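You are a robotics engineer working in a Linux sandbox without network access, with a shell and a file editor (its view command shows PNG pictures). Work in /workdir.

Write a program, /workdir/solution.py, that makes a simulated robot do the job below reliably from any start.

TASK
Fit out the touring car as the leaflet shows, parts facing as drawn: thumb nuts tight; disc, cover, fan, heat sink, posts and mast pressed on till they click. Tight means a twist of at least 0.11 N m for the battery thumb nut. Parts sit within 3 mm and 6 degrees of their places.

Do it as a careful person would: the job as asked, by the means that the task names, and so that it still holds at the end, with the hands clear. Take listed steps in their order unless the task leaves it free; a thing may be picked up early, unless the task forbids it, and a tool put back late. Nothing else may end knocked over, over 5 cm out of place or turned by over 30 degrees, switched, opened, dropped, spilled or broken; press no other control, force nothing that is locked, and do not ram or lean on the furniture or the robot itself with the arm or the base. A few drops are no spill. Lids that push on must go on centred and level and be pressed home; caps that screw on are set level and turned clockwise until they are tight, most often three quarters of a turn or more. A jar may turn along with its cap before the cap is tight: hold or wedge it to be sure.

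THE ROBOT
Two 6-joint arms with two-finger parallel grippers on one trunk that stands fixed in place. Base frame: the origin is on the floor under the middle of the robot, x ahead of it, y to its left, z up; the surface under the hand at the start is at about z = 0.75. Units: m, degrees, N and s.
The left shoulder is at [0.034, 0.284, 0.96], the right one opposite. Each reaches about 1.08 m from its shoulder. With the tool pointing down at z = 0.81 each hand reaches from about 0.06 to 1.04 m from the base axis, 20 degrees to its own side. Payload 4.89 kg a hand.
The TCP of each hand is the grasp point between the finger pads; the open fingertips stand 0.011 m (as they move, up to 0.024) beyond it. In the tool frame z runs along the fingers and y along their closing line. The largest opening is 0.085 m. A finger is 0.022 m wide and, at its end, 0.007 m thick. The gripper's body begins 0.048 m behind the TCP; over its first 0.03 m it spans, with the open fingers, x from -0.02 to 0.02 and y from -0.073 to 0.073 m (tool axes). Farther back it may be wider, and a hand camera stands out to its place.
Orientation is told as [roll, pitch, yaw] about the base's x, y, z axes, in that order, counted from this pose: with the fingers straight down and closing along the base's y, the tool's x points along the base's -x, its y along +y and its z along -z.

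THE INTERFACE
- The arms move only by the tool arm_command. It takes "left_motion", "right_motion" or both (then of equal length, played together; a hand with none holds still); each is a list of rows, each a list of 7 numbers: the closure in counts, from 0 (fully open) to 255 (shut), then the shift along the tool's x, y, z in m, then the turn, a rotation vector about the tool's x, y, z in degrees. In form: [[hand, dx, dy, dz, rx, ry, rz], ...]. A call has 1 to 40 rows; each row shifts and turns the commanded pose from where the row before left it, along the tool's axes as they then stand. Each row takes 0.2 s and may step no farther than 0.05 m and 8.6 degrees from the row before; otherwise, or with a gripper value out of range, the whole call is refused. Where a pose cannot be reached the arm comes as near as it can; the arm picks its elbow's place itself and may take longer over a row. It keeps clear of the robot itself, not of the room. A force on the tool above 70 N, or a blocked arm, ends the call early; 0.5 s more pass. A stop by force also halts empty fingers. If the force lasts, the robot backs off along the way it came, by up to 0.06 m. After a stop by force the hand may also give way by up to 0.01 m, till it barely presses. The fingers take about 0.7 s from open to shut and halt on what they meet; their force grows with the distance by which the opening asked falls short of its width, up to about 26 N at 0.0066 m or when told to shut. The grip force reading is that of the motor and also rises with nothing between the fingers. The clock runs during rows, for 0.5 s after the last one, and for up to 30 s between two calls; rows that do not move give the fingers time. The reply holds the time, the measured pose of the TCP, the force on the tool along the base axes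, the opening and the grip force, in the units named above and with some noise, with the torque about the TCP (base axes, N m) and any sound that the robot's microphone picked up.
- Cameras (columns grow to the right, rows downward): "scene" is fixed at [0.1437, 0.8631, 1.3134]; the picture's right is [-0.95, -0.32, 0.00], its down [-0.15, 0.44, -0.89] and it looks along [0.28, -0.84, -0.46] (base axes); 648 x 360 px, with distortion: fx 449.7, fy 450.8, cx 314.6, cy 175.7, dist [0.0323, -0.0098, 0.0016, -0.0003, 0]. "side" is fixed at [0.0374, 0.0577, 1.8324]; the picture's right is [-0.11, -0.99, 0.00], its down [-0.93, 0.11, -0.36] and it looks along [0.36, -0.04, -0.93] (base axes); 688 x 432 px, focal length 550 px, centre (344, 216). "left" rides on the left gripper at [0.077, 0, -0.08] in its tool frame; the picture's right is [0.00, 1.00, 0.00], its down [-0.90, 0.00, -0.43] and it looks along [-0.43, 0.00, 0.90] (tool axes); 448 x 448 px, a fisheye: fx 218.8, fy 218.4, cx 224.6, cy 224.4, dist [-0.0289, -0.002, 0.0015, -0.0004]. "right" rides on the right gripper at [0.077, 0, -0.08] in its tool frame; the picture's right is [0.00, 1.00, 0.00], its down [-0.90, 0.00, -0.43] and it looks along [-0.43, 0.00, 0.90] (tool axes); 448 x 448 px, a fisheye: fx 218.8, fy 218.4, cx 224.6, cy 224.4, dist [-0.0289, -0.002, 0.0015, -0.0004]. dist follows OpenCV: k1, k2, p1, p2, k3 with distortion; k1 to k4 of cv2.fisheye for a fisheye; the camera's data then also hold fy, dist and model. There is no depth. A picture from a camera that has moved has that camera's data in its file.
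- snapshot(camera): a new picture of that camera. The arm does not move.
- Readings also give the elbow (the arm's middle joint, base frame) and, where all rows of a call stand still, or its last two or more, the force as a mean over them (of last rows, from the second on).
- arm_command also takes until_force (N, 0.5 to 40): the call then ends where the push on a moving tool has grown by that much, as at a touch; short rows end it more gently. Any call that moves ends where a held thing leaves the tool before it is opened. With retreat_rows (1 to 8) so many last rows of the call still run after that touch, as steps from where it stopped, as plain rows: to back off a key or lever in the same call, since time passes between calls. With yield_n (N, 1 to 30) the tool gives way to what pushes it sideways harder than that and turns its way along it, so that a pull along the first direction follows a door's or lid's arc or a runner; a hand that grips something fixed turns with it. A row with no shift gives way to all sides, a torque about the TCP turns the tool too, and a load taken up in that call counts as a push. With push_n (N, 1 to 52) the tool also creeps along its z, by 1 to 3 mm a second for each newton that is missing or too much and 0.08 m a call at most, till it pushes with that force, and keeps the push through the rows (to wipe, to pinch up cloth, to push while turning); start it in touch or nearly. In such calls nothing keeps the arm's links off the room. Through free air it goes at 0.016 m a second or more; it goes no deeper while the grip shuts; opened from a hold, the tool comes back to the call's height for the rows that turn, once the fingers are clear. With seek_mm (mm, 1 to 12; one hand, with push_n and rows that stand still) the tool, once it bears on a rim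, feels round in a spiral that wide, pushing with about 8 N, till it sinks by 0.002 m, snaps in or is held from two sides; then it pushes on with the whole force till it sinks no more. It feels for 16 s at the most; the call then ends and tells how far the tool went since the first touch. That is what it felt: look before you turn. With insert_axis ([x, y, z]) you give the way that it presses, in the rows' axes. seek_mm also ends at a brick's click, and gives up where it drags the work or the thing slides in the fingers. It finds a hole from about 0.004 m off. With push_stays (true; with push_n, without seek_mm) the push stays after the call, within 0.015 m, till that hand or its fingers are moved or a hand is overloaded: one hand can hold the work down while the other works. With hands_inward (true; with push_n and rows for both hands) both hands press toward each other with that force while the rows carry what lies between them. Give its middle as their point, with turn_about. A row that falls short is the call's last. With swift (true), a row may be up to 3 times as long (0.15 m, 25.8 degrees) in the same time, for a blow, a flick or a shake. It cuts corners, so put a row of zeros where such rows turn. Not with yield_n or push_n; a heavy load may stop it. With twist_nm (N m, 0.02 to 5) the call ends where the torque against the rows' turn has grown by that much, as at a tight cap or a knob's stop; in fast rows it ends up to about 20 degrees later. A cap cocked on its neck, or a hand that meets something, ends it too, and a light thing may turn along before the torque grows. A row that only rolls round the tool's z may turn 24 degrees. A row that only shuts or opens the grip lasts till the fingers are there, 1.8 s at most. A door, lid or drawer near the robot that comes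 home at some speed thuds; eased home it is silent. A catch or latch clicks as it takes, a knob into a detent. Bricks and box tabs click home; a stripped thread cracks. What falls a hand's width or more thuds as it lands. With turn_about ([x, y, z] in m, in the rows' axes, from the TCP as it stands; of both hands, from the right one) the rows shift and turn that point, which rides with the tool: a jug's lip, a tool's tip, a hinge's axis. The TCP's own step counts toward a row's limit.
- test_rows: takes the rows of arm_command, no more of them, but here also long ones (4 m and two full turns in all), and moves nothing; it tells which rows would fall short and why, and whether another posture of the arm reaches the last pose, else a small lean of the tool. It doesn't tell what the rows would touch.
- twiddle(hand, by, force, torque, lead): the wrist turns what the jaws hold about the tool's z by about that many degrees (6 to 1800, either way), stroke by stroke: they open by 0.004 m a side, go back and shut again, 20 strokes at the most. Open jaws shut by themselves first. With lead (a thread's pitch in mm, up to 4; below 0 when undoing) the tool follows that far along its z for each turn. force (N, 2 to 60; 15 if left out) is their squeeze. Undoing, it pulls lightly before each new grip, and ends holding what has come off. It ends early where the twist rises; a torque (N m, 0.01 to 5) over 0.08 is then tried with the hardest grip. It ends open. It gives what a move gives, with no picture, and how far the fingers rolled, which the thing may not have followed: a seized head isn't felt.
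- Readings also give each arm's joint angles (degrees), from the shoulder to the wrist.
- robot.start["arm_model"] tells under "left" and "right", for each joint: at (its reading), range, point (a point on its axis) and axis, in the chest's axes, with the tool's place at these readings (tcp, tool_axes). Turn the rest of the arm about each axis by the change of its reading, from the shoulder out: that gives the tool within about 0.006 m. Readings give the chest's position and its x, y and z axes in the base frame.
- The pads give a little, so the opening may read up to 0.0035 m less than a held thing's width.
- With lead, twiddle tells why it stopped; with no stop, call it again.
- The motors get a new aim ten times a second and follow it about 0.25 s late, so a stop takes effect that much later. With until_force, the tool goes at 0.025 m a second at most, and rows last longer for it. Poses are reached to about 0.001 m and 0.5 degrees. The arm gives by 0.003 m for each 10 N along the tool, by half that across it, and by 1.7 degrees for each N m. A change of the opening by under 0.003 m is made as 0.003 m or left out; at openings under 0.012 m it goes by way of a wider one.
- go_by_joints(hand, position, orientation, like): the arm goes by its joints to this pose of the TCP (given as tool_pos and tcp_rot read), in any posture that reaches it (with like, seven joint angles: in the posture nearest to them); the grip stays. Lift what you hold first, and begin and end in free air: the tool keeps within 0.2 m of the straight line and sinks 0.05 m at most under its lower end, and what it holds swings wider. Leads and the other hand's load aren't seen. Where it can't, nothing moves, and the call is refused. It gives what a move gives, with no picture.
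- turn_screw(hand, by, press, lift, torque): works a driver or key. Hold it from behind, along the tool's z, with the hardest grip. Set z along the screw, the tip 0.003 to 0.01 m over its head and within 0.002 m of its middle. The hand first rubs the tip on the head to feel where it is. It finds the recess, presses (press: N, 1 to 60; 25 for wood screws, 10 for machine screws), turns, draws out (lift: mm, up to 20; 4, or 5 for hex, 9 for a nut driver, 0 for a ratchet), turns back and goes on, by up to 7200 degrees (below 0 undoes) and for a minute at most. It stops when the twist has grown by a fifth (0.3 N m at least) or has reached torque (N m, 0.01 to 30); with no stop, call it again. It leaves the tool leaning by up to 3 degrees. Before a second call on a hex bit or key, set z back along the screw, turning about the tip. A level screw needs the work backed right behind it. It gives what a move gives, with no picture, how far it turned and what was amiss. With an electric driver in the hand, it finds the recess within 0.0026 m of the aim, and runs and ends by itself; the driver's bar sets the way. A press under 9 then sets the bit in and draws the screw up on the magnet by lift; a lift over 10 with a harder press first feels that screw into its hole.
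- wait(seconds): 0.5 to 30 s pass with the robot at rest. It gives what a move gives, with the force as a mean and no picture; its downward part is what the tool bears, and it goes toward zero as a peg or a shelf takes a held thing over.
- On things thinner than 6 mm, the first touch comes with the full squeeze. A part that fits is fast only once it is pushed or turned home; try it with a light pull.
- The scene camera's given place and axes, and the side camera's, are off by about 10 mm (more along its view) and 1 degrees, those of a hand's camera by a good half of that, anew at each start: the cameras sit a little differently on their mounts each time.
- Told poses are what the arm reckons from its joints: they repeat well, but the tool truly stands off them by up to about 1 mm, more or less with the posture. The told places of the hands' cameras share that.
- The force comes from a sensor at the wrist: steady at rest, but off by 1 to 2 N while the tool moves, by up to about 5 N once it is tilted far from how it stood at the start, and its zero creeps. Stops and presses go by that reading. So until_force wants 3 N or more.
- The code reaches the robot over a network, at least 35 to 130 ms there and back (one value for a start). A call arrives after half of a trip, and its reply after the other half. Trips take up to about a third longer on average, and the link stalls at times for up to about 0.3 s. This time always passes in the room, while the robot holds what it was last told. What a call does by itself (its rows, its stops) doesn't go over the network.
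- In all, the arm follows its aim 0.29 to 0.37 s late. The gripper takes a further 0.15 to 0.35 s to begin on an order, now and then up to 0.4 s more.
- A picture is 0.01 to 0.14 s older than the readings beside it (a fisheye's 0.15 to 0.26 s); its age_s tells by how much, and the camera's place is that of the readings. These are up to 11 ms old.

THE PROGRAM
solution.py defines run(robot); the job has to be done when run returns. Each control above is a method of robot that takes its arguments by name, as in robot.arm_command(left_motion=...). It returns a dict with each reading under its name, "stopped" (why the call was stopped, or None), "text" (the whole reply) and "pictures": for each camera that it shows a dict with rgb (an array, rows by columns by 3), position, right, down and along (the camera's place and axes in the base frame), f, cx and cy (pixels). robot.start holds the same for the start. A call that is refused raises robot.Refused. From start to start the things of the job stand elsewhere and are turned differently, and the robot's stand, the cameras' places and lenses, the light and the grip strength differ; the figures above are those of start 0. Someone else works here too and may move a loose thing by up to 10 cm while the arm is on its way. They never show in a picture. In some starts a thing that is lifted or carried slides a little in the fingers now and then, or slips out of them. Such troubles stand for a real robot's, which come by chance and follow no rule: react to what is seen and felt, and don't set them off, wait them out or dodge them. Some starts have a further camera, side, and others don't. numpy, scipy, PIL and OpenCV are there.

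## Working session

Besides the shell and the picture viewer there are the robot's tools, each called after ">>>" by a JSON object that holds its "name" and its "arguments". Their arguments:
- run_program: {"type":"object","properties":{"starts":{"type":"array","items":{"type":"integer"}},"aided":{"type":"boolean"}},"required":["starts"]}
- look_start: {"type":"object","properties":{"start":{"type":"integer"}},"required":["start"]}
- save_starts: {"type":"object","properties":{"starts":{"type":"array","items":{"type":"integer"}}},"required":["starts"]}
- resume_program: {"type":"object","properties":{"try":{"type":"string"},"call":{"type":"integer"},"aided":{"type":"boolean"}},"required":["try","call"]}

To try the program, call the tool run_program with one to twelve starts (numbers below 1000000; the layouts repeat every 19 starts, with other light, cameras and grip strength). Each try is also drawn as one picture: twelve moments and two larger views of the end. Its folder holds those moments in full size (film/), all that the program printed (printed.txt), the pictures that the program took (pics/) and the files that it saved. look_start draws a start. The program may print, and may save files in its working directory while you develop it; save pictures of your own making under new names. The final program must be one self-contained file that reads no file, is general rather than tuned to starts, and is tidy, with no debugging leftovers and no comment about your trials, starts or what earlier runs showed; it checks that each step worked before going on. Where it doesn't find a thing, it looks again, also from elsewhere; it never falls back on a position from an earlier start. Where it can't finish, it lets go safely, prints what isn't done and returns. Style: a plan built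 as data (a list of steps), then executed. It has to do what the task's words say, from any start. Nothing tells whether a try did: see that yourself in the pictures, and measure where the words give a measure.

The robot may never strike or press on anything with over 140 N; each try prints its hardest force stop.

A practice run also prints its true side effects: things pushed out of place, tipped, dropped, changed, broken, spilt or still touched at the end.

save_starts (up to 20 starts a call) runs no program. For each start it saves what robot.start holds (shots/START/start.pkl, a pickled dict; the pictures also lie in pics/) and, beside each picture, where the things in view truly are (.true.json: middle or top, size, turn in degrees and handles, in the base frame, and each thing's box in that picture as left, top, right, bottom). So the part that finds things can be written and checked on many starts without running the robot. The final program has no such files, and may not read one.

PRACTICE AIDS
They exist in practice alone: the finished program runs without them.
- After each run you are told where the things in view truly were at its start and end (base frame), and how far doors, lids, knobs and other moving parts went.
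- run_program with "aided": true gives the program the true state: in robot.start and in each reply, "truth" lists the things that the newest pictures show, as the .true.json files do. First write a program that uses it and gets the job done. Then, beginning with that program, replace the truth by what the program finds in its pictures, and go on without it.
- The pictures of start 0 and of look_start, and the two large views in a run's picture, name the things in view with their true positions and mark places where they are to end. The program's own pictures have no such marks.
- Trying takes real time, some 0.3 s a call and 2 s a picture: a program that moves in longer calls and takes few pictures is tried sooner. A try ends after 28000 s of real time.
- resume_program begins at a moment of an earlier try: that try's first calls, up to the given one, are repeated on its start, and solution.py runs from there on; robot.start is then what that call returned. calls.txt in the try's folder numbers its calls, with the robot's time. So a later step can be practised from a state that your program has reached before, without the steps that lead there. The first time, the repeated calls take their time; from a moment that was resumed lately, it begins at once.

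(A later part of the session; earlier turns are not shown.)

```bash
cd /workdir; cat src/00* 2>/dev/null; cat src/10_geometry.py src/20_models.py
```

```text
"""Fit out the touring car as its leaflet shows.

Every part, the car and the hand are modelled as unions of convex prisms. The hand cameras find
the models in the room, a planner picks grips that clear the surroundings, and each part is
seated by touch and then checked by eye. Lengths are in millimetres, angles in degrees and poses
are 4 x 4 matrices.
"""
from contextlib import suppress
from dataclasses import dataclass, field
from functools import cached_property, lru_cache
from heapq import heappop, heappush
from itertools import islice, product

import cv2
import numpy as np
from scipy.ndimage import gaussian_filter
from scipy.spatial.transform import Rotation

cv2.setNumThreads(1)

# ---------------------------------------------------------------------------------------------
# Poses and solids
# ---------------------------------------------------------------------------------------------

X, Y, Z = np.eye(3)
SAME = np.eye(4)


def pose_of(rotation, position):
    pose = np.eye(4)
    pose[:3, :3], pose[:3, 3] = rotation, position
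    return pose


def shift(x=0.0, y=0.0, z=0.0):
    return pose_of(np.eye(3), (x, y, z))


def turn(axis, degrees=1.0):
    return pose_of(cv2.Rodrigues(np.radians(degrees) * np.asarray(axis, float))[0], 0)


def inverse(pose):
    return pose_of(pose[:3, :3].T, -pose[:3, 3] @ pose[:3, :3])


def moved(pose, points):
    return points @ pose[:3, :3].T + pose[:3, 3]


def placed(pose, position):
    return pose_of(pose[:3, :3], position)


def rotation_vector(pose):
    return Rotation.from_matrix(pose[:3, :3]).as_rotvec(degrees=True)


def angle_between(a, b):
    cosine = ((a[:3, :3] * b[:3, :3]).sum() - 1) / 2
    return float(np.degrees(np.arccos(np.clip(cosine, -1, 1))))


def length(vectors):
    return np.sqrt(np.einsum("...i,...i->...", vectors, vectors))


def unit(vectors):
    return vectors / (length(vectors)[..., None] + 1e-12)


def spread(count):
    """The middles of so many equal pieces of the range from 0 to 1."""
    count = max(1, int(round(count)))
    return (np.arange(count) + 0.5) / count


@dataclass
class Prism:
    """A convex, anticlockwise outline drawn out along the z axis of a frame."""
    paint: str
    outline: np.ndarray
    span: tuple
    frame: np.ndarray

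    @cached_property
    def corners(self):
        rings = [np.c_[self.outline, np.full(len(self.outline), z)] for z in self.span]
        return moved(self.frame, np.array(rings))

    @cached_property
    def normals(self):
        sides = unit(np.roll(self.outline, -1, 0) - self.outline)
        local = np.vstack([np.c_[sides[:, 1], -sides[:, 0], 0 * sides[:, 0]], -Z, Z])
        return local @ self.frame[:3, :3].T

    @cached_property
    def offsets(self):
        low, high = self.corners
        return (self.normals * np.vstack([low, low[0], high[0]])).sum(1)

    def edges(self):
        """Each edge as its two ends and the normals of its two faces."""
        (low, high), normals, count = self.corners, self.normals, len(self.outline)
        for i in range(count):
            yield low[i], high[i], normals[i], normals[(i - 1) % count]
            yield low[i], low[(i + 1) % count], normals[i], normals[-2]
            yield high[i], high[(i + 1) % count], normals[i], normals[-1]

    def skin(self, step):
        """Points on the faces about a step apart, as rows of place, normal and area."""
        (low, high), rows = self.corners, []
        rise = high[0] - low[0]
        for a, b, normal in zip(low, np.roll(low, -1, 0), self.normals):
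            shares = list(product(spread(length(b - a) / step), spread(length(rise) / step)))
            area = length(b - a) * length(rise) / len(shares)
            rows += [[*(a + u * (b - a) + v * rise), *normal, area] for u, v in shares]
        least, size = self.outline.min(0), np.ptp(self.outline, axis=0)
        grid = least + size * np.array(list(product(*map(spread, size / step))))
        area = size.prod() / len(grid)
        for z, normal in zip(self.span, self.normals[-2:]):
            points = moved(self.frame, np.c_[grid, np.full(len(grid), z)])
            inside = (points @ self.normals[:-2].T <= self.offsets[:-2] + 1e-6).all(1)
            rows += [[*point, *normal, area] for point in points[inside]]
        return np.array(rows)


def extent(size):
    """A pair of bounds as it stands, or a size centred on zero."""
    return tuple(sorted(size)) if np.ndim(size) else (-size / 2, size / 2)


def slab(paint, outline, z, frame=SAME):
    return Prism(paint, np.array(outline, float), extent(z), frame)


def box(paint, x, y, z, frame=SAME):
    (x0, x1), (y0, y1) = extent(x), extent(y)
    return slab(paint, [(x0, y0), (x1, y0), (x1, y1), (x0, y1)], z, frame)


def arc(x, y, radius, start, end, count):
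    angles = np.radians(start + (end - start) * spread(count))
    radius *= 1 + np.radians((end - start) / count) ** 2 / 12
    return list(np.c_[x + radius * np.cos(angles), y + radius * np.sin(angles)])


def rod(paint, diameter, z, frame=SAME):
    return slab(paint, arc(0, 0, diameter / 2, 0, 360, 12 if diameter < 10 else 20), z, frame)


class Solid:
    """A union of prisms, with what is needed to draw it, fit it and keep clear of it."""

    def __init__(self, prisms, step=1.5):
        self.prisms, self.step = prisms, step
        self.normals = np.vstack([p.normals for p in prisms])
        self.offsets = np.concatenate([p.offsets for p in prisms])
        self.sizes = np.array([len(p.offsets) for p in prisms])
        self.paints = np.array([p.paint for p in prisms])
        corners = [p.corners.reshape(-1, 3) for p in prisms]
        self.middles = np.array([c.mean(0) for c in corners])
        self.radii = np.array([length(c - c.mean(0)).max() for c in corners])
        self.corners = np.vstack(corners)
        self.radius = length(self.corners).max()

    def clearance(self, points):
        """How far the points are outside the solid, at least; below zero inside."""
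        gaps = points @ self.normals.T - self.offsets
        return np.maximum.reduceat(gaps, np.cumsum(self.sizes) - self.sizes, -1).min(-1)

    def cast(self, origin, rays):
        """Where unit rays from one origin first meet the solid: distance, prism and normal."""
        count = len(rays)
        axis, towards = unit(rays.sum(0)), self.middles - origin
        cone = np.arccos(np.clip((rays @ axis).min(initial=1), -1, 1))
        widths = np.arcsin(np.minimum(self.radii / length(towards), 1))
        near = np.arccos(np.clip(unit(towards) @ axis, -1, 1)) < cone + widths
        near |= length(towards) < self.radii
        if not count or not near.any():
            return np.full(count, np.inf), np.zeros(count, int), np.zeros((count, 3))
        faces, sizes = np.repeat(near, self.sizes), self.sizes[near]
        normals, starts = self.normals[faces], np.cumsum(sizes) - sizes
        slopes = (normals @ rays.T + 1e-9).astype(np.float32)
        depths = (self.offsets[faces] - normals @ origin).astype(np.float32)[:, None] / slopes
        entries = np.where(slopes < 0, depths, -np.inf)
        enter = np.maximum.reduceat(entries, starts)
        leave = np.minimum.reduceat(np.where(slopes > 0, depths, np.inf), starts)
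        enter[(enter > leave) | (enter < 0)] = np.inf
        distance = enter.min(0)
        return distance, np.flatnonzero(near)[enter.argmin(0)], normals[(entries == distance).argmax(0)]

    @cached_property
    def edges(self):
        """Points on the edges, as rows of place, direction and the normals of both faces."""
        rows = np.array([[*(a + share * (b - a)), *unit(b - a), *first, *second]
                         for prism in self.prisms for a, b, first, second in prism.edges()
                         if length(b - a) > 0.6 for share in spread(length(b - a) / self.step)])
        return rows[self.outermost(rows[:, :3], -0.3)]

    def outermost(self, points, least):
        pieces = np.array_split(points, 1 + len(points) // 1000)
        return np.concatenate([self.clearance(piece) > least for piece in pieces])

    @lru_cache(maxsize=None)
    def skin(self, step):
        """The outer surface, as rows of place, normal and area, and the paint of each row."""
        pieces = [prism.skin(step) for prism in self.prisms]
        rows, paints = np.vstack(pieces), np.repeat(self.paints, [len(p) for p in pieces])
        outer = self.outermost(rows[:, :3] + 0.02 * rows[:, 3:6], 0) & (rows[:, 6] > 0.05 * step ** 2)
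        return rows[outer], paints[outer]

    @cached_property
    def cloud(self):
        return np.vstack([self.edges[:, :3], self.skin(self.step)[0][:, :3]])


# ---------------------------------------------------------------------------------------------
# The parts, each in a frame that is level and faces forward when the part is seated
# ---------------------------------------------------------------------------------------------

ALONG_X, ALONG_Y = turn(Y, 90), turn(X, -90)
TWO_WAYS = [SAME, turn(Z, 180)]
FOUR_WAYS = [turn(Z, angle) for angle in range(0, 360, 90)]
ANY_WAY = [turn(Z, angle) for angle in range(0, 360, 15)]
EITHER_FACE = [SAME, turn(X, 180)]


@dataclass
class Handle:
    """Two opposite patches for the pads, a width apart along the y axis of a frame."""
    frame: np.ndarray
    width: float
    size: tuple
    round: bool = False

    @cached_property
    def points(self):
        wide, high = self.size
        x, z = np.meshgrid((spread(min(wide / 2, 16)) - 0.5) * wide, (spread(min(high / 1.5, 16)) - 0.5) * high)
        return moved(self.frame, np.c_[x.ravel(), 0 * x.ravel(), z.ravel()])


def flats(x, y, z, axes="xyz"):
    """The handles of a box, closed on along the named axes."""
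    bounds = np.array([extent(x), extent(y), extent(z)], float)
    sizes, centre = np.ptp(bounds, axis=1), shift(*bounds.mean(1))
    frames = {"x": (turn(Z, 90), [1, 0, 2]), "y": (SAME, [0, 1, 2]), "z": (turn(X, 90), [0, 2, 1])}
    return [Handle(centre @ frame, sizes[b], (sizes[a], sizes[c])) for frame, (a, b, c) in map(frames.get, axes)]


def rounds(diameter, z, frame=SAME):
    """The handles of a cylinder, closed on across its axis."""
    low, high = extent(z)
    return [Handle(frame @ shift(z=(low + high) / 2) @ spin, diameter, (0, high - low), True)
            for spin in ANY_WAY[:12]]


def face(z):
    """The thin span of something printed on a face at this height."""
    return z, z + np.sign(z) * 0.05


def stadium(paint, width, span, z, frame=SAME):
    centre = (span - width) / 2
    return slab(paint, arc(0, centre, width / 2, 0, 180, 8) + arc(0, -centre, width / 2, 180, 360, 8), z, frame)


def rim(paint, x, y, wall, z, frame=SAME):
    """Four walls round an opening of x by y."""
    return ([box(paint, (side * x / 2, side * (x / 2 + wall)), y + 2 * wall, z, frame) for side in (1, -1)]
            + [box(paint, x, (side * y / 2, side * (y / 2 + wall)), z, frame) for side in (1, -1)])


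@dataclass(eq=False)
class Kind:
    """A kind of part: its shape, the paints that give it away, the turns that keep its shape, and its handles.

    Where it may not be fitted in all of these turns, fits lists those in which it may. Its weight is in newtons.
    """
    name: str
    prisms: list
    marks: tuple
    turns: list
    handles: list
    fits: list = None
    lettering: tuple = ()
    weight: float = 0.5

    def __post_init__(self):
        self.fits = self.fits or self.turns

    @cached_property
    def solid(self):
        return Solid(self.prisms)

    @cached_property
    def axis(self):
        """The axis of a round part."""
        return unit(rotation_vector(self.turns[2])) if len(self.turns) >= len(ANY_WAY) else None


MOTOR = Kind(
    "motor",
    [rod("ivory", 34.5, (17.5, 25), ALONG_Y), rod("steel", 36, (8.5, 17.5), ALONG_Y),
     rod("teal", 36, (-17.3, 8.5), ALONG_Y), rod("steel", 36, (-25, -17.3), ALONG_Y),
     rod("steel", 3, (-29.5, -25), ALONG_Y), rod("brass", 10.5, (-35, -29.5), ALONG_Y)],
    ("teal",), [turn(Y, angle) for angle in range(0, 360, 15)],
    rounds(36, (-25, 17), ALONG_Y) + flats(12, (-35, 25), 12, "y"),
    fits=[SAME], lettering=((-68, -60), (-51, -33), (-23, 71)), weight=2)
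CONTROLLER = Kind(
    "speed controller",
    [box("yellow", 34, 32, (-10.5, 4.3)), box("black", 32, 30.5, (4.3, 7.5))]
    + rim("black", 26.4, 26.4, 2.4, (7.5, 10.5)),
    ("yellow",), TWO_WAYS, flats(34, 32, (-10.5, 4.3), "xy") + flats(32, 30, 21, "z"))
RECEIVER = Kind(
    "receiver",
    [box("cream", 30, 22, 16), box("green", 25, 17.5, face(8))],
    ("green", "cream"), TWO_WAYS, flats(30, 22, 16))
SERVO = Kind(
    "servo",
    [box("black", 40, 20, (-20.5, -12.5)), box("ruby", 40, 20, (-12.5, 4.3)), box("black", 40, 20, (4.3, 12.3)),
     rod("black", 15.5, (12.3, 15.3), shift(9.8)), rod("brass", 5, (15.3, 20.5), shift(9.8))],
    ("ruby",), [SAME], flats(40, 20, (-20.5, 12.3), "xy"))
HEAT_SINK = Kind(
    "heat sink",
    [box("purple", 6.2, 26, (18.4, 20.8), shift(z=-17) @ turn(Y, angle)) for angle in (-51, -34, -17, 0, 17, 34, 51)]
    + [box("purple", 1.4, 26, (np.sqrt(20 ** 2 - x ** 2) - 17, 8), shift(x)) for x in range(-14, 15, 4)]
    + [box("purple", (side * 16.2, side * 18.5), 26, (-7.8, 8)) for side in (1, -1)],
    ("purple",), TWO_WAYS, flats(37, 26, 16, "x") + flats(37, 26, (-2, 8), "y"))
FAN = Kind(
    "fan",
    [box("black", 25, 25, 11), rod("amber", 22, face(5.5)), rod("black", 9.6, face(5.55))],
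    ("amber", "black"), FOUR_WAYS, flats(25, 25, 11))
COVER = Kind(
    "cover",
    [box("blue", 37, 29, (4, 6.5))] + rim("blue", 31.4, 23.4, 2.8, (-6.5, 4)),
    ("blue",), TWO_WAYS, flats(37, 29, 13))
DISC = Kind(
    "disc",
    [rod("white", 20, 9), rod("shade", 6, face(-4.5))],
    ("white",), ANY_WAY, rounds(20, 9) + flats(15, 15, 9, "z"))
FOAM = Kind(
    "foam bumper",
    [slab("foam", [(18, -25), (18, 25)] + arc(-5.6, 53.3, 12.6, 25, 180, 5) + arc(-5.6, -53.3, 12.6, 180, 335, 5),
          18)]
    + [rod("shade", 7, face(z), shift(-7.6, y)) for y in (30, -30) for z in (9, -9)],
    ("foam",), EITHER_FACE, flats(36, 50, 18, "xz"))
TRANSPONDER = Kind(
    "transponder",
    [box("coral", 17, 24, 12), box("white", 14, 14, face(6))],
    ("coral",), TWO_WAYS, flats(17, 24, 12))
BATTERY = Kind(
    "battery",
    [box("black", 96, 47, 25), box("teal", 80, 38, face(12.5)), box("white", (3.8, 37.3), 31, face(12.55))],
    ("teal",), [SAME], flats(96, 47, 25, "yz"), weight=2.5)
PLATE = Kind(
    "bumper plate",
    [stadium("orange", 18, 78, (-6, -3.2)), box("orange", 6.6, 27, (-3.2, 6))]
    + [rod("shade", 7.3, (-6.05, -3.15), shift(0, y)) for y in (30, -30)],
    ("orange",), TWO_WAYS,
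    flats(6.6, 27, (-3.2, 6), "xy") + flats(18, 60, (-6, -3.2), "x")
    + flats(18, (15, 39), (-6, -3.2), "z") + flats(18, (-39, -15), (-6, -3.2), "z"))
STRAP = Kind(
    "strap",
    [stadium("red", 18, 138, (-6, -3.2), turn(Z, 90)), box("red", 55.5, 7, (-3.2, 6))]
    + [rod("shade", 5.5, (-6.05, -3.15), shift(x)) for x in (60, -60)],
    ("red",), TWO_WAYS,
    flats(55.5, 7, (-3.2, 6), "yx") + flats(120, 18, (-6, -3.2), "y")
    + flats((29, 55), 18, (-6, -3.2), "z") + flats((-55, -29), 18, (-6, -3.2), "z"))
MAST = Kind(
    "mast",
    [rod("black", 11.5, (-42.5, -27)), rod("green", 3, (-27, 35.5)), rod("black", 4.6, (35.5, 42.5))],
    ("green",), ANY_WAY, rounds(11.5, (-42.5, -27)) + rounds(3.4, (-27, -12)))
NUT = Kind(
    "thumb nut",
    [rod("brass", 16, 11), rod("shade", 5, 11.1)],
    ("brass",), [spin @ flip for spin in ANY_WAY for flip in EITHER_FACE], rounds(16, 11) + flats(12, 12, 11, "z"),
    fits=ANY_WAY)
POST = Kind(
    "post",
    [rod("white", 13, (-23, -8)), rod("white", 7, (-8, 23)), rod("white", 14, (10.3, 12.4)),
     rod("shade", 7.5, face(-23))],
    ("white",), ANY_WAY, rounds(13, (-23, -8)) + rounds(7, (12.4, 23)) + flats(8, 8, 46, "z"))


# ---------------------------------------------------------------------------------------------
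# The car and its bench, in the car's frame: x forward, y left, z up from the board it stands on
# ---------------------------------------------------------------------------------------------

TABLE_TOP, DECK_TOP, WALL_X = -16.0, 29.0, -660.0
BOARD = (-399, 399), (-106, 202)
MAT = (-115, 335), (-276, 223)
TABLE = (-660, 660), (-600, 263)
BAYS = [(85, -36, 17, 24, 33), (0, -33, 96, 47, 36), (72, 36, 40, 20, 41), (21, 36, 30, 22, 36),
        (-25, 36, 34, 32, 35), (-73, 32, 36, 50, 40)]
BAY_PLAY, BAY_WALL = 1.4, 3.0


def mirrored(half):
    """A whole outline from its left half."""
    return half + [(x, -y) for x, y in half[::-1]]


def car_prisms():
    prisms = [box("stand", 174, 126, (0, DECK_TOP)), box("stand", (-156, 190), 30, (0, 26)),
              box("stand", (170, 190), 66, (0, 26)),
              box("dark", 200, 116, (26, DECK_TOP)), box("dark", (-156, 170), 46, (26, DECK_TOP)),
              slab("dark", mirrored([(196, 42), (192, 51), (182, 52), (167, 38)]), (26, DECK_TOP)),
              box("dark", (-158, -139), 72, (72, 75.5)),
              rod("blue", 5, 220, shift(0, 3, 34.3) @ ALONG_X), rod("steel", 4.5, (DECK_TOP, 38.8), shift(-87, -49))]
    for x, y, long, wide, top in BAYS:
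        prisms += rim("steel", long + BAY_PLAY, wide + BAY_PLAY, BAY_WALL, (DECK_TOP, top), shift(x, y))
    for side in (1, -1):
        prisms += [rod("steel", 6.4, (DECK_TOP, 60), shift(184, side * 30)),
                   rod("steel", 6.4, (75.5, 85.2), shift(-150, side * 28)),
                   rod("blue", 8.5, (DECK_TOP, 54), shift(side * 60, -33)),
                   rod("steel", 4.5, (54, 68), shift(side * 60, -33)),
                   box("dark", (side * 110, side * 145), 36, (DECK_TOP, 64)),
                   box("dark", (side * 134, side * 139), 76, (64, 89.3)),
                   slab("dark", mirrored([(147, 20), (135, 69), (108, 69)]), (26, 38), turn(Z, 90 - 90 * side)),
                   box("dark", (side * 120, side * 138), 138, (38, 67))]
        for end in (1, -1):
            prisms += [box("stand", (end * 99, end * 106), (side * 26, side * 44), (0, DECK_TOP)),
                       rod("dark", 63, (side * 69, side * 93), shift(end * 128, 0, 50.3) @ ALONG_Y),
                       rod("dark", 15, 54, shift(end * 124, side * 42, 62) @ turn((side * 20, -end * 14, 0)))]
    return prisms


CAR = Solid(car_prisms(), step=2)
FIXTURES = Solid(rim("cream", 37.4, 51.4, BAY_WALL, (0, 6), shift(-254, -51))
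                 + [rod("cream", 6, (0, 5), shift(x, y)) for x in (265, 345) for y in (123, 173)])
BIN = Solid([box("white", (420, 690), (-355, 11), (TABLE_TOP, 80)), box("teal", (445, 670), (-335, -10), (80, 110))],
            step=6)
LEAFLET = Solid([box("white", 420, (0, 297), (-3, 0), shift(z=1) @ turn(Z, 180) @ turn(X, 61)),
                 box("white", 420, (-194, -4), (-3, 0))], step=6)
WALL = Solid([box("white", (WALL_X - 1, WALL_X), (-600, 400), (TABLE_TOP, 400))], step=10)
BOARD_TOP = Solid([box("board", *BOARD, (-0.1, 0))], step=6)
BAY_TOPS = Solid(
    [box(paint, long + BAY_PLAY + grow, wide + BAY_PLAY + grow, (top - 0.1, top + lift), shift(x, y))
     for x, y, long, wide, top in BAYS for paint, grow, lift in (("steel", 2 * BAY_WALL, 0), ("dark", 0, 0.02))],
    step=3)
WHEELS = Solid([prism for prism in CAR.prisms if prism.corners[..., 2].max() > 62])


def within(points, bounds, margin=0.0):
    (x0, x1), (y0, y1) = bounds
    x, y = points[..., 0], points[..., 1]
    return (x > x0 + margin) & (x < x1 - margin) & (y > y0 + margin) & (y < y1 - margin)


def ground(points):
    """The height of the board or the table under these points."""
    return np.where(within(points, BOARD), 0.0, TABLE_TOP)


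# ---------------------------------------------------------------------------------------------
# The hand, in its tool frame
# ---------------------------------------------------------------------------------------------

WIDE_OPEN, PAD_WIDTH, PAD_LENGTH = 85.0, 22.0, 37.5


def counts_for(opening):
    return float(np.interp(opening, [0, 13.2, 28.2, 52.3, 85.1], [255, 215, 170, 100, 0]))


def fingertip(opening):
    """How far the fingertips stand beyond the grasp point at this opening."""
    return np.sqrt(57.5 ** 2 - (opening / 2 - 5.7) ** 2) - 33.2


def hand_blocks(narrow, wide):
    """The hand between two openings as blocks that run back from a front.

    Each row holds the bounds in x, the bounds in the distance from the middle along y, the front
    along z, and the room that the block needs beyond the usual margin.
    """
    inner, outer, tip = narrow / 2, wide / 2, fingertip(narrow)
    return np.array([(-11, 11, inner, outer + 7, tip, 0),
                     (-7.5, 7.5, inner, outer + 13.6, tip - 4, 0),
                     (-18, 18, inner + 1, outer + 24, tip - 37, 0),
                     (-15, 15, inner + 1, outer + 34, tip - 44, 0),
                     (-15, 15, inner + 1, min(outer + 39, 74), tip - 55, 0.5),
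                     (-20, 20, 0, max(outer + 33, 64), -48, 1.5),
                     (-40, 40, 0, 45, -78, 4),
                     (-52, 52, 0, 52, -135, 6),
                     (-53, 96, 0, 17, -75, 4)])


@lru_cache(maxsize=None)
def finger_pads(opening):
    tip = fingertip(opening)
    outline = arc(6.2, tip - 4.5, 4.5, 0, 90, 4) + arc(-6.8, tip - 4.5, 4.5, 90, 180, 4)
    outline += [(-11.3, tip - PAD_LENGTH), (10.7, tip - PAD_LENGTH)]
    return Solid([slab("dark", outline, (side * (opening / 2 + 0.15), side * (opening / 2 + 6.8)), turn(X, 90))
                  for side in (1, -1)])


@lru_cache(maxsize=None)
def hand_solid(opening):
    """What of the hand can stand in its camera's way."""
    return Solid([box("dark", (x0 - 0.5, x1 + 0.5), (side * near, side * (far + 0.5)), (-110, front + 0.5))
                  for x0, x1, near, far, front, _ in hand_blocks(opening, opening)[:7] for side in (1, -1)])
```

```bash
cd /workdir; cat src/30_vision.py src/35_colour.py src/40_arm.py
```

```text
# ---------------------------------------------------------------------------------------------
# Pictures and edge fitting
# ---------------------------------------------------------------------------------------------

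CAMERA_MOUNT = pose_of([[0, -0.9026, -0.4305], [1, 0, 0], [0, -0.4305, 0.9026]], (76.9, 0, -78.8))
FIELD_OF_VIEW = 0.985


def hidden(eye, points, screens):
    """Which points lie behind one of the screens, given as solids with their poses."""
    rays, depths = unit(points - eye), length(points - eye)
    behind = np.zeros(len(points), bool)
    for solid, pose in screens:
        behind |= solid.cast(moved(inverse(pose), eye), rays @ pose[:3, :3])[0] < depths - 1
    return behind


class View:
    """A picture from a hand's fisheye camera, with the pose and opening of that hand."""

    def __init__(self, picture, arm):
        axes = np.stack([picture["right"], picture["down"], picture["along"]], 1)
        rotation = Rotation.from_matrix(axes @ CAMERA_MOUNT[:3, :3].T).as_matrix()
        self.arm, self.told = arm, pose_of(rotation, 1000 * arm.read("tool_pos"))
        self.opening = round(arm.opening, 1)
        self.rgb = np.ascontiguousarray(picture["rgb"])
        self.focal = np.array([picture["f"], picture["fy"]])
        self.centre = np.array([picture["cx"], picture["cy"]])
        self.bend = np.asarray(picture["dist"], float)

    @property
    def tool(self):
        return self.arm.base @ self.told

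    @property
    def camera(self):
        return self.tool @ self.arm.mount

    @property
    def hand(self):
        return hand_solid(self.opening), self.tool

    @property
    def eye(self):
        return self.camera[:3, 3]

    def stretch(self, angle):
        square, k = angle * angle, self.bend.tolist()
        return 1 + square * (k[0] + square * (k[1] + square * (k[2] + square * k[3])))

    def project(self, points):
        x, y, z = np.moveaxis(moved(inverse(self.camera).astype(np.result_type(points, np.float32)), points), -1, 0)
        radius = np.sqrt(x * x + y * y) + 1e-6
        angle = np.minimum(np.arctan2(radius, z), 1.5)
        scale, (fx, fy), (cx, cy) = angle * self.stretch(angle) / radius, self.focal.tolist(), self.centre.tolist()
        return np.stack([cx + fx * x * scale, cy + fy * y * scale], -1)

    def rays(self, pixels):
        flat = (pixels - self.centre) / self.focal
        angle = radius = length(flat) + 1e-9
        for _ in range(4):
            angle = radius / self.stretch(angle)
        return np.c_[flat * (np.sin(angle) / radius)[:, None], np.cos(angle)] @ self.camera[:3, :3].T

    def slopes(self, points):
        """How far each point's pixel moves for a millimetre along x, y and z: (..., 3, 2)."""
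        points = points[..., None, :]
        return (self.project(points + 0.1 * np.eye(3)) - self.project(points - 0.1 * np.eye(3))) / 0.2

    def covers(self, pixels, margin=0.0):
        return length((pixels - self.centre) / self.focal) < FIELD_OF_VIEW - margin

    def sample(self, pixels, image=None):
        flat = pixels.astype(np.float32).reshape(len(pixels), -1, 2)
        image = self.rgb.astype(np.float32) if image is None else image
        values = cv2.remap(image, flat, None, cv2.INTER_LINEAR, borderMode=cv2.BORDER_REPLICATE)
        return values.reshape(pixels.shape[:-1] + image.shape[2:])


class Contour:
    """The edges of a solid that a view should show, and the picture's contrast across them."""

    STEP = 0.5

    def __init__(self, view, solid, pose, screens=(), reach=5.0):
        eye, rows = moved(inverse(pose), view.eye), solid.edges
        sight = unit(rows[:, :3] - eye)
        first, second = (sight * rows[:, 6:9]).sum(1) < 0, (sight * rows[:, 9:]).sum(1) < 0
        sharp = (rows[:, 6:9] * rows[:, 9:]).sum(1) < 0.8
        drawn = (first != second) | (sharp & first)
        drawn &= view.covers(view.project(moved(pose, rows[:, :3])), 0.03)
        rows, sight = rows[drawn], sight[drawn]

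        depth = length(rows[:, :3] - eye)
        across = np.cross(sight, rows[:, 3:6])
        probes = [solid.cast(eye, unit(sight + sign * 0.002 * unit(across))) for sign in (1, -1)]
        (left, left_prism, left_normal), (right, right_prism, right_normal) = probes
        paints = [np.where(np.isfinite(left), solid.paints[left_prism], ""),
                  np.where(np.isfinite(right), solid.paints[right_prism], "")]
        plain = paints[0] == paints[1]
        flush = plain & ((left_normal * right_normal).sum(1) > 0.8)
        keep = (np.abs(np.minimum(left, right) - depth) < 1 + 0.012 * depth) & ~flush
        keep &= length(across) > 0.3
        keep[keep] = ~hidden(view.eye, moved(pose, rows[keep, :3]), screens)

        self.view, self.local, self.plain = view, rows[keep, :3], plain[keep]
        self.paints = paints[0][keep], paints[1][keep]
        self.points = moved(pose, self.local)
        self.pixels, slopes = view.project(self.points), view.slopes(self.points)
        along = np.einsum("nk,nkj->nj", rows[keep, 3:6] @ pose[:3, :3].T, slopes)
        self.share = np.minimum(length(along) * solid.step / 3, 1) * np.where(self.plain, 0.4, 1)
        self.along = unit(along)
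        self.normal = self.along[:, ::-1] * (1, -1)
        self.pull = np.einsum("nkj,nj->nk", slopes, self.normal)
        self.find_steps(reach)

    def find_steps(self, reach):
        """Look along each edge's normal for steps in colour: their offsets and strengths."""
        offsets = np.arange(-reach - 2 * self.STEP, reach + 2.1 * self.STEP, self.STEP)
        if not len(self.pixels):
            self.offsets = self.strengths = np.zeros((0, len(offsets) - 4))
            return
        lines = self.pixels[:, None] + offsets[:, None] * self.normal[:, None]
        colours = self.view.sample(lines[:, None] + np.array([-1.2, 0, 1.2])[:, None, None]
                                   * self.along[:, None, None]).mean(1)
        contrast = length(colours[:, 2:] - colours[:, :-2])
        before, peak, after = contrast[:, :-2], contrast[:, 1:-1], contrast[:, 2:]
        bend = np.minimum(before + after - 2 * peak, -1e-6)
        self.offsets = offsets[2:-2] + self.STEP * np.clip((before - after) / (2 * bend), -0.5, 0.5)
        relative = peak / (6 + 0.06 * colours[:, 2:-2].mean(2))
        self.strengths = np.where((peak >= before) & (peak > after), relative ** 2 / (1 + relative ** 2), 0)
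        self.strengths *= np.sqrt(peak / (peak.max(1, keepdims=True) + 1e-6))

    def match(self, travel, spread_px):
        """The offset of the likeliest step from each edge once that has travelled, and its weight."""
        misses = self.offsets - travel[:, None]
        weights = self.strengths * np.exp(-0.5 * np.square(misses / spread_px))
        rows, best = np.arange(len(misses)), weights.argmax(1)
        return misses[rows, best], weights[rows, best] * self.share

    def support(self):
        """How much of the contour lies on steps in the picture, and how much there is of it."""
        return self.match(np.zeros(len(self.pixels)), 0.8)[1].sum(), self.share.sum()


def solve_steps(contours, jacobians, stiffness, pull, spreads):
    """The change of some unknowns that lays contours on the steps, against a linear prior."""
    change = np.zeros(len(stiffness))
    for spread_px in spreads:
        matrix, vector = stiffness.copy(), pull - stiffness @ change
        for contour, jacobian in zip(contours, jacobians):
            misses, weights = contour.match(jacobian @ change, spread_px)
            weighted = jacobian.T * weights / (0.4 + 0.3 * spread_px) ** 2
            matrix += weighted @ jacobian
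            vector += weighted @ misses
        change = change + np.linalg.solve(matrix + 1e-3 * np.eye(len(change)), vector)
    return change, matrix


def twist_jacobian(contour, frame):
    """Pixels across each edge for a shift (mm) along and a turn (degrees) about a frame's axes."""
    pull, arms = contour.pull @ frame[:3, :3], moved(inverse(frame), contour.points)
    return np.c_[pull, np.radians(np.cross(arms, pull))]


def twisted(pose, twist):
    return pose @ shift(*twist[:3]) @ turn(twist[3:])


def twist_between(a, b):
    relative = inverse(a) @ b
    return np.r_[relative[:3, 3], rotation_vector(relative)]


def refine(solid, pose, views, screens, spreads=(3.0, 1.5, 0.8), doubt=(10,) * 3 + (30,) * 3, axes=None):
    """Fit a pose to the edges in the views; doubt bounds its change along the axes of a frame."""
    axes = placed(pose if axes is None else axes, pose[:3, 3])
    stiffness, frame, held = np.diag(1 / np.square(doubt)), axes, inverse(axes) @ pose
    for spread_px in spreads:
        contours = [Contour(view, solid, frame @ held, screens(view), 2 * spread_px + 1) for view in views]
        change, _ = solve_steps(contours, [twist_jacobian(c, frame) for c in contours], stiffness,
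                                stiffness @ twist_between(frame, axes), spread_px * np.array([1, 0.8, 0.7, 0.7]))
        frame = twisted(frame, change)
    return frame @ held


# ---------------------------------------------------------------------------------------------
# Colours: how much likelier a pixel is to show a paint than whatever lies behind it
# ---------------------------------------------------------------------------------------------

# Each paint's red, green and blue as multiples of the board's in the same camera, how deeply it
# falls into shade, and its gloss.
PAINTS = {
    "amber": (1.18, 0.59, 0.22, 0.43, 0.17), "black": (0.30, 0.29, 0.28, 0.29, 0.16),
    "blue": (0.42, 0.74, 1.30, 0.23, 0.11), "brass": (1.63, 1.18, 0.35, 0.45, 0.18),
    "coral": (1.38, 0.39, 0.31, 0.33, 0.17), "cream": (1.23, 1.11, 0.93, 0.31, 0.32),
    "foam": (0.70, 0.67, 0.69, 0.27, 0.06), "green": (0.38, 0.88, 0.48, 0.22, 0.19),
    "ivory": (1.23, 1.09, 0.97, 0.27, 0.48), "orange": (1.59, 0.82, 0.31, 0.17, 0.19),
    "purple": (0.60, 0.24, 0.73, 0.42, 0.07), "red": (1.50, 0.27, 0.23, 0.29, 0.09),
    "ruby": (1.29, 0.15, 0.08, 0.54, 0.21), "shade": (0.39, 0.33, 0.30, 0.63, 0.32),
    "steel": (0.96, 0.94, 0.84, 0.28, 0.38), "teal": (0.35, 1.03, 1.04, 0.26, 0.19),
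    "white": (1.56, 1.42, 1.32, 0.21, 0.25), "yellow": (1.47, 1.15, 0.17, 0.42, 0.17),
}
GAMMA = 2.2
DAYLIGHT = np.array((1.08, 1.0, 0.95))
RANDOM = np.random.default_rng(0)


def colour_codes(colours):
    levels = np.clip(colours, 0, 255).astype(np.uint16) >> 3
    return levels[..., 0] << 10 | levels[..., 1] << 5 | levels[..., 2]


def density(colours):
    """How often each colour code turns up among some colours, smoothed."""
    counts = np.bincount(colour_codes(colours), minlength=1 << 15).astype(np.float32)
    return gaussian_filter(counts.reshape(32, 32, 32), 0.6, mode="nearest").ravel() / max(len(colours), 1)


class Backdrop:
    """What a view would show of the bench and some things: a coarse map of depth and of surface."""

    CELL = 4
    SURFACES = OTHER, WOOD, MAT, BOARD, CAR, FIXTURE, LEAFLET = range(7)

    def __init__(self, view, things):
        rows, columns = (np.arange((self.CELL - 1) / 2, size, self.CELL) for size in view.rgb.shape[:2])
        pixels = np.stack(np.meshgrid(columns, rows), -1).reshape(-1, 2)
        rays = view.rays(pixels)
        on_board, on_table = (view.eye + rays * ((z - view.eye[2]) / np.minimum(rays[:, 2:], -1e-3))
                              for z in (0, TABLE_TOP))
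        surfaces = np.select([within(on_board, BOARD), within(on_table, MAT), within(on_table, TABLE)],
                             [self.BOARD, self.MAT, self.WOOD], self.OTHER)
        depths = np.where(view.covers(pixels, 0.02), np.inf, 0)
        own = {CAR: self.CAR, FIXTURES: self.FIXTURE, LEAFLET: self.LEAFLET}
        for solid, pose in things + [view.hand]:
            eye, local = moved(inverse(pose), view.eye), rays @ pose[:3, :3]
            distance = solid.cast(eye, local)[0]
            surfaces[distance < depths] = own.get(solid, self.OTHER)
            depths = np.where(np.isfinite(distance) & (solid is BIN), 0, np.minimum(depths, distance))
        self.surfaces = surfaces.reshape(len(rows), -1).astype(np.uint8)
        self.depths = depths.reshape(len(rows), -1).astype(np.float32)

    def full_size(self, cells):
        return np.repeat(np.repeat(cells, self.CELL, 0), self.CELL, 1)


class Palette:
    """How the paints and the bench's surfaces look in one camera, learnt from its own views."""

    def __init__(self, views, things):
        backdrops = [Backdrop(view, things) for view in views]
        colours = np.array([view.rgb[2::Backdrop.CELL, 2::Backdrop.CELL] for view in views])
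        surfaces = np.array([np.where(backdrop.depths > 0, backdrop.surfaces, -1) for backdrop in backdrops])
        self.board = np.median(colours[surfaces == Backdrop.BOARD], 0)
        self.surfaces = []
        for surface in Backdrop.SURFACES:
            seen = colours[surfaces == surface]
            shaded = seen * RANDOM.uniform(0.5, 1.1, (len(seen), 1))
            self.surfaces.append(0.8 * density(seen) + 0.2 * density(shaded) + 1e-5)
        self.paints = np.array([self.painted(*paint) for paint in PAINTS.values()])

    def painted(self, red, green, blue, shading, gloss, count=20000):
        light = 1.25 * np.exp(-RANDOM.gamma(2, shading, (count, 1)))
        shine = DAYLIGHT * RANDOM.gamma(2, gloss, (count, 1))
        tinted = light * (np.power((red, green, blue), GAMMA) + shine ** GAMMA) ** (1 / GAMMA)
        return density(self.board * tinted * RANDOM.lognormal(0, 0.03, (count, 3)) + RANDOM.normal(0, 4, (count, 3)))


def ridge_maps(rgb, count=8):
    """For edges that run in each of some directions, how near each pixel is to one: from 0 to 255."""
    image = cv2.GaussianBlur(rgb.astype(np.float32), (0, 0), 0.9)
    across, down = cv2.Sobel(image, -1, 1, 0, ksize=1), cv2.Sobel(image, -1, 0, 1, ksize=1)
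    xx, xy, yy = (cv2.transform(a * b, np.ones((1, 3))) for a, b in ((across, across), (across, down), (down, down)))
    contrast = np.sqrt(xx + yy)
    sharp = np.maximum(contrast - 0.7 * cv2.blur(contrast, (7, 7)), 0) / (3 + 0.03 * image.mean(2))
    strength, heading = sharp ** 2 / (1 + sharp ** 2), np.arctan2(2 * xy, xx - yy) / 2
    maps = [strength * np.square(np.square(np.square(np.sin(heading - angle)))) for angle in
            np.float32(np.arange(count) * np.pi / count)]
    return np.uint8([np.minimum(cv2.GaussianBlur(m, (0, 0), 1.2) * 380, 255) for m in maps])


class Evidence:
    """One view, weighed pixel by pixel against the bench as it would look without the part sought."""

    def __init__(self, view, things):
        self.view, self.palette, self.codes = view, view.arm.palette, colour_codes(view.rgb)
        backdrop, nearby = Backdrop(view, things), np.ones((3, 3), np.uint8)
        self.depths = backdrop.full_size(cv2.erode(backdrop.depths, nearby))
        self.usual = np.max([backdrop.full_size(cv2.dilate(np.uint8(backdrop.surfaces == surface), nearby))
                             * table[self.codes] for surface, table in enumerate(self.palette.surfaces)], 0)
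        self.ridges = ridge_maps(view.rgb)

    def set_aside(self, solid, pose):
        """Leave out the pixels that a known part accounts for."""
        pixels = self.view.project(moved(pose, solid.cloud)).round().astype(np.int32)
        mask = cv2.fillConvexPoly(np.zeros(self.depths.shape, np.uint8), cv2.convexHull(pixels), 1)
        self.depths[cv2.dilate(mask, np.ones((3, 3), np.uint8)) > 0] = 0

    def lookup(self, points):
        """The points' pixels and their indices, whether the points can be seen, and their distances."""
        (height, width), pixels = self.codes.shape, self.view.project(points) + 0.5
        index = np.int32(pixels[..., 1].clip(0, height - 1)) * width + np.int32(pixels[..., 0].clip(0, width - 1))
        eye = self.view.eye.astype(points.dtype)
        rays = points - eye
        distances, low = length(rays), points[..., 2] < -1
        seen = distances < self.depths.take(index) + 3
        seen[low] &= ~within(eye - rays[low] * (eye[2] / rays[low][:, 2:]), BOARD)
        return pixels, index, seen, distances

    def weigh(self, points, paints):
        """The log odds that points have these paints, whether they can be seen, and their distances."""
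        _, index, seen, distances = self.lookup(points)
        odds = self.palette.paints[paints, self.codes.take(index)] / self.usual.take(index)
        return np.log(np.minimum(0.12 + odds, 20)), seen, distances

    def trace(self, points, runs):
        """How well short runs of edge show in the view, and their lengths there."""
        pixels, index, seen, _ = self.lookup(points)
        runs = self.view.project(points + runs) + 0.5 - pixels
        count = len(self.ridges)
        headings = np.int32(np.arctan2(runs[:, 1], runs[:, 0]) * (count / np.pi) + count + 0.5) % count
        return self.ridges.take(headings * self.codes.size + index) / 255, length(runs) * seen
# ---------------------------------------------------------------------------------------------
# The arms
# ---------------------------------------------------------------------------------------------

HAND_DOWN = turn(Y, 180)
TRUNK = Solid([box("dark", (-200, 150), 1100, (0, 960))])
ROW_SHIFT, ROW_TURN, ROW_COUNT = 45.0, 8.2, 40
GIVE = 0.35


class Trouble(Exception):
    """Something did not go as planned."""


def signed_angle(a, b, axis):
    return np.degrees(np.arctan2(np.cross(a, b) @ axis, a @ b - (a @ axis) * (b @ axis)))


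def wrapped(angle, middle=0.0):
    return (angle - middle + 180) % 360 - 180 + middle


class Linkage:
    """The six joints of an arm in the base frame, kept in the posture that they start in."""

    def __init__(self, model, chest):
        self.used = used = [i for i, (low, high) in enumerate(model["range"]) if high > low]
        self.angles, self.ranges = np.array(model["at"])[used], np.array(model["range"])[used]
        self.axes = unit(np.array(model["axis"])[used] @ chest[:3, :3].T)
        self.points = moved(chest, 1000 * np.array(model["point"])[used])
        self.tool = chest @ pose_of(np.transpose(model["tool_axes"]), 1000 * np.array(model["tcp"]))
        self.wrist = self.points[4] + self.axes[4] * ((self.points[5] - self.points[4]) @ self.axes[4])

    def joint(self, index, change):
        return shift(*self.points[index]) @ turn(self.axes[index], change) @ shift(*-self.points[index])

    def solve(self, tool, slack):
        """The joint angles for a tool pose and the places of elbow and wrist, or None."""
        axes, points, motion = self.axes, self.points, tool @ inverse(self.tool)
        up, across, wrist = axes[0], axes[1], moved(motion, self.wrist)
        reach = (wrist - points[0]) * (1, 1, 0)
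        aside = (self.wrist - points[0]) @ across / length(reach)
        if abs(aside) > 0.8:
            return None
        ahead = np.cross(across, Z)
        first = signed_angle(ahead, reach, up) - up[2] * np.degrees(np.arcsin(aside))
        swung = inverse(self.joint(0, first)) @ motion
        last_axis = swung[:3, :3] @ axes[5]
        fifth_axis = unit(np.cross(across, last_axis)) * np.sign(np.cross(across, axes[5]) @ axes[4])
        pitch = signed_angle(axes[4], fifth_axis, across)
        fourth_point = moved(swung, self.wrist) + turn(across, pitch)[:3, :3] @ (points[3] - self.wrist)
        upper, lower, span = (v - (v @ across) * across for v in
                              (points[2] - points[1], points[3] - points[2], fourth_point - points[1]))
        cosine = (span @ span - upper @ upper - lower @ lower) / (2 * length(upper) * length(lower))
        if abs(cosine) > 0.99 - slack / 500:
            return None
        third = np.degrees(np.arccos(cosine)) - signed_angle(upper, lower, across)
        second = signed_angle(upper + turn(across, third)[:3, :3] @ lower, span, across)
        levelled = inverse(turn(across, pitch)) @ swung
        fifth = signed_angle(axes[5], levelled[:3, :3] @ axes[5], axes[4])
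        sixth = signed_angle(axes[4], (inverse(turn(axes[4], fifth)) @ levelled)[:3, :3] @ axes[4], axes[5])
        changes = np.array([first, second, third, second + third - pitch, fifth, sixth])
        angles = wrapped(self.angles + changes, self.ranges.mean(1))
        if (angles < self.ranges[:, 0] + slack).any() or (angles > self.ranges[:, 1] - slack).any():
            return None
        elbow = moved(self.joint(1, second), points[2])
        return angles, np.vstack([moved(self.joint(0, first), np.array([elbow, fourth_point])), wrist])


class Arm:
    """One arm with its hand and camera. Its poses are in the bench's frame, as it sees that."""

    def __init__(self, robot, side):
        self.robot, self.side, self.reading = robot, side, robot.start
        chest = pose_of(np.transpose(robot.start["chest axes"]), 1000 * np.array(robot.start["chest position"]))
        self.linkage = Linkage(robot.start["arm_model"][side], chest)
        self.base, self.mount, self.palette = SAME, CAMERA_MOUNT, None
        self.counts, self.snaps = counts_for(self.opening), 0

    def read(self, name):
        return np.array(self.reading[f"{self.side}_{name}"], float)

    @property
    def tool(self):
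        rotation = Rotation.from_euler("xyz", self.read("tcp_rot"), degrees=True).as_matrix()
        return self.base @ pose_of(rotation, 1000 * self.read("tool_pos")) @ HAND_DOWN

    @property
    def opening(self):
        return 1000 * float(self.read("width"))

    @property
    def upthrust(self):
        return self.read("contact_force")[2]

    def posture(self, tool, slack):
        """The joint angles for a tool pose and the places of elbow and wrist, or None."""
        solution = self.linkage.solve(inverse(self.base) @ tool, slack)
        return solution and (solution[0], moved(self.base, solution[1]))

    @property
    def shoulder(self):
        return moved(self.base, self.linkage.points[0])

    @property
    def angles(self):
        return self.read("joint angles")[self.linkage.used]

    def rows(self, way, stride=ROW_SHIFT):
        rows, here = [], self.tool
        for there in way:
            twist = twist_between(here, there)
            count = int(np.ceil(max(length(twist[:3]) / stride, length(twist[3:]) / ROW_TURN, 1e-9)))
            for done in np.arange(count) / count:
                step = twist[:3] @ turn(twist[3:], done)[:3, :3] / count / 1000
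                rows.append([self.counts, *step.tolist(), *(twist[3:] / count).tolist()])
            here = there
        return rows

    def still(self, count):
        return [[self.counts] + [0.0] * 6] * count

    def call(self, control, **arguments):
        """Use one of the robot's controls, and tell why it was stopped, if it was."""
        try:
            self.reading = control(**arguments)
        except self.robot.Refused as refusal:
            raise Trouble(f"the robot refused: {refusal}") from refusal
        heard = str(self.reading.get("heard"))
        self.snaps += ("snap" in heard) - ("pop" in heard)
        DEBUG(self, arguments)
        return self.reading["stopped"]

    def send(self, rows, **options):
        for start in range(0, len(rows), ROW_COUNT):
            motion = {f"{self.side}_motion": rows[start:start + ROW_COUNT]}
            if self.call(self.robot.arm_command, **motion, **options):
                break
        return self.reading["stopped"]

    def can_follow(self, way):
        """Whether the robot finds all of a way within this arm's reach."""
        poses = [self.tool] + way[::-int(np.ceil(len(way) / ROW_COUNT))][::-1]
        rows = [[self.counts, *(twist[:3] / 1000).tolist(), *twist[3:].tolist()]
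                for twist in map(twist_between, poses, poses[1:])]
        try:
            return "fall short" not in self.robot.test_rows(**{f"{self.side}_motion": rows})["text"]
        except self.robot.Refused:
            return True

    def follow(self, way, stride=ROW_SHIFT):
        """Go through free air along the poses of a way."""
        stopped = self.send(self.rows(way, stride) + self.still(1))
        if stopped or length((self.tool - way[-1])[:3, 3]) > 6:
            note("  short", twist_between(self.tool, way[-1]), self.angles, self.reading["text"][:200])
            raise Trouble(f"the {self.side} arm did not arrive: {stopped or 'it fell short'}")

    def feel(self, *way, force=4, stride=4):
        """Go along a way, but stop at a touch; tell how far its end is then."""
        self.send(self.rows(way, stride) + self.still(1), until_force=force)
        return length((self.tool - way[-1])[:3, 3])

    def push(self, force, **options):
        """Press straight down, and then ease off."""
        down = (-self.tool[2, :3]).tolist()
        self.send(self.still(6), push_n=force, insert_axis=down, **options)
        if self.upthrust > 5:
            self.send(self.still(4), push_n=2, insert_axis=down)

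    def set_opening(self, opening):
        self.counts = counts_for(opening)
        self.send(self.still(3))

    def twiddle(self, degrees, torque, lead):
        """Screw on what is between the fingers, and tell why that ended early, if it did."""
        stopped = self.call(self.robot.twiddle, hand=self.side, by=degrees, torque=torque, lead=lead)
        self.counts = counts_for(self.opening)
        return stopped

    def picture(self):
        return View(self.robot.snapshot(camera=self.side)["pictures"][self.side], self)
```

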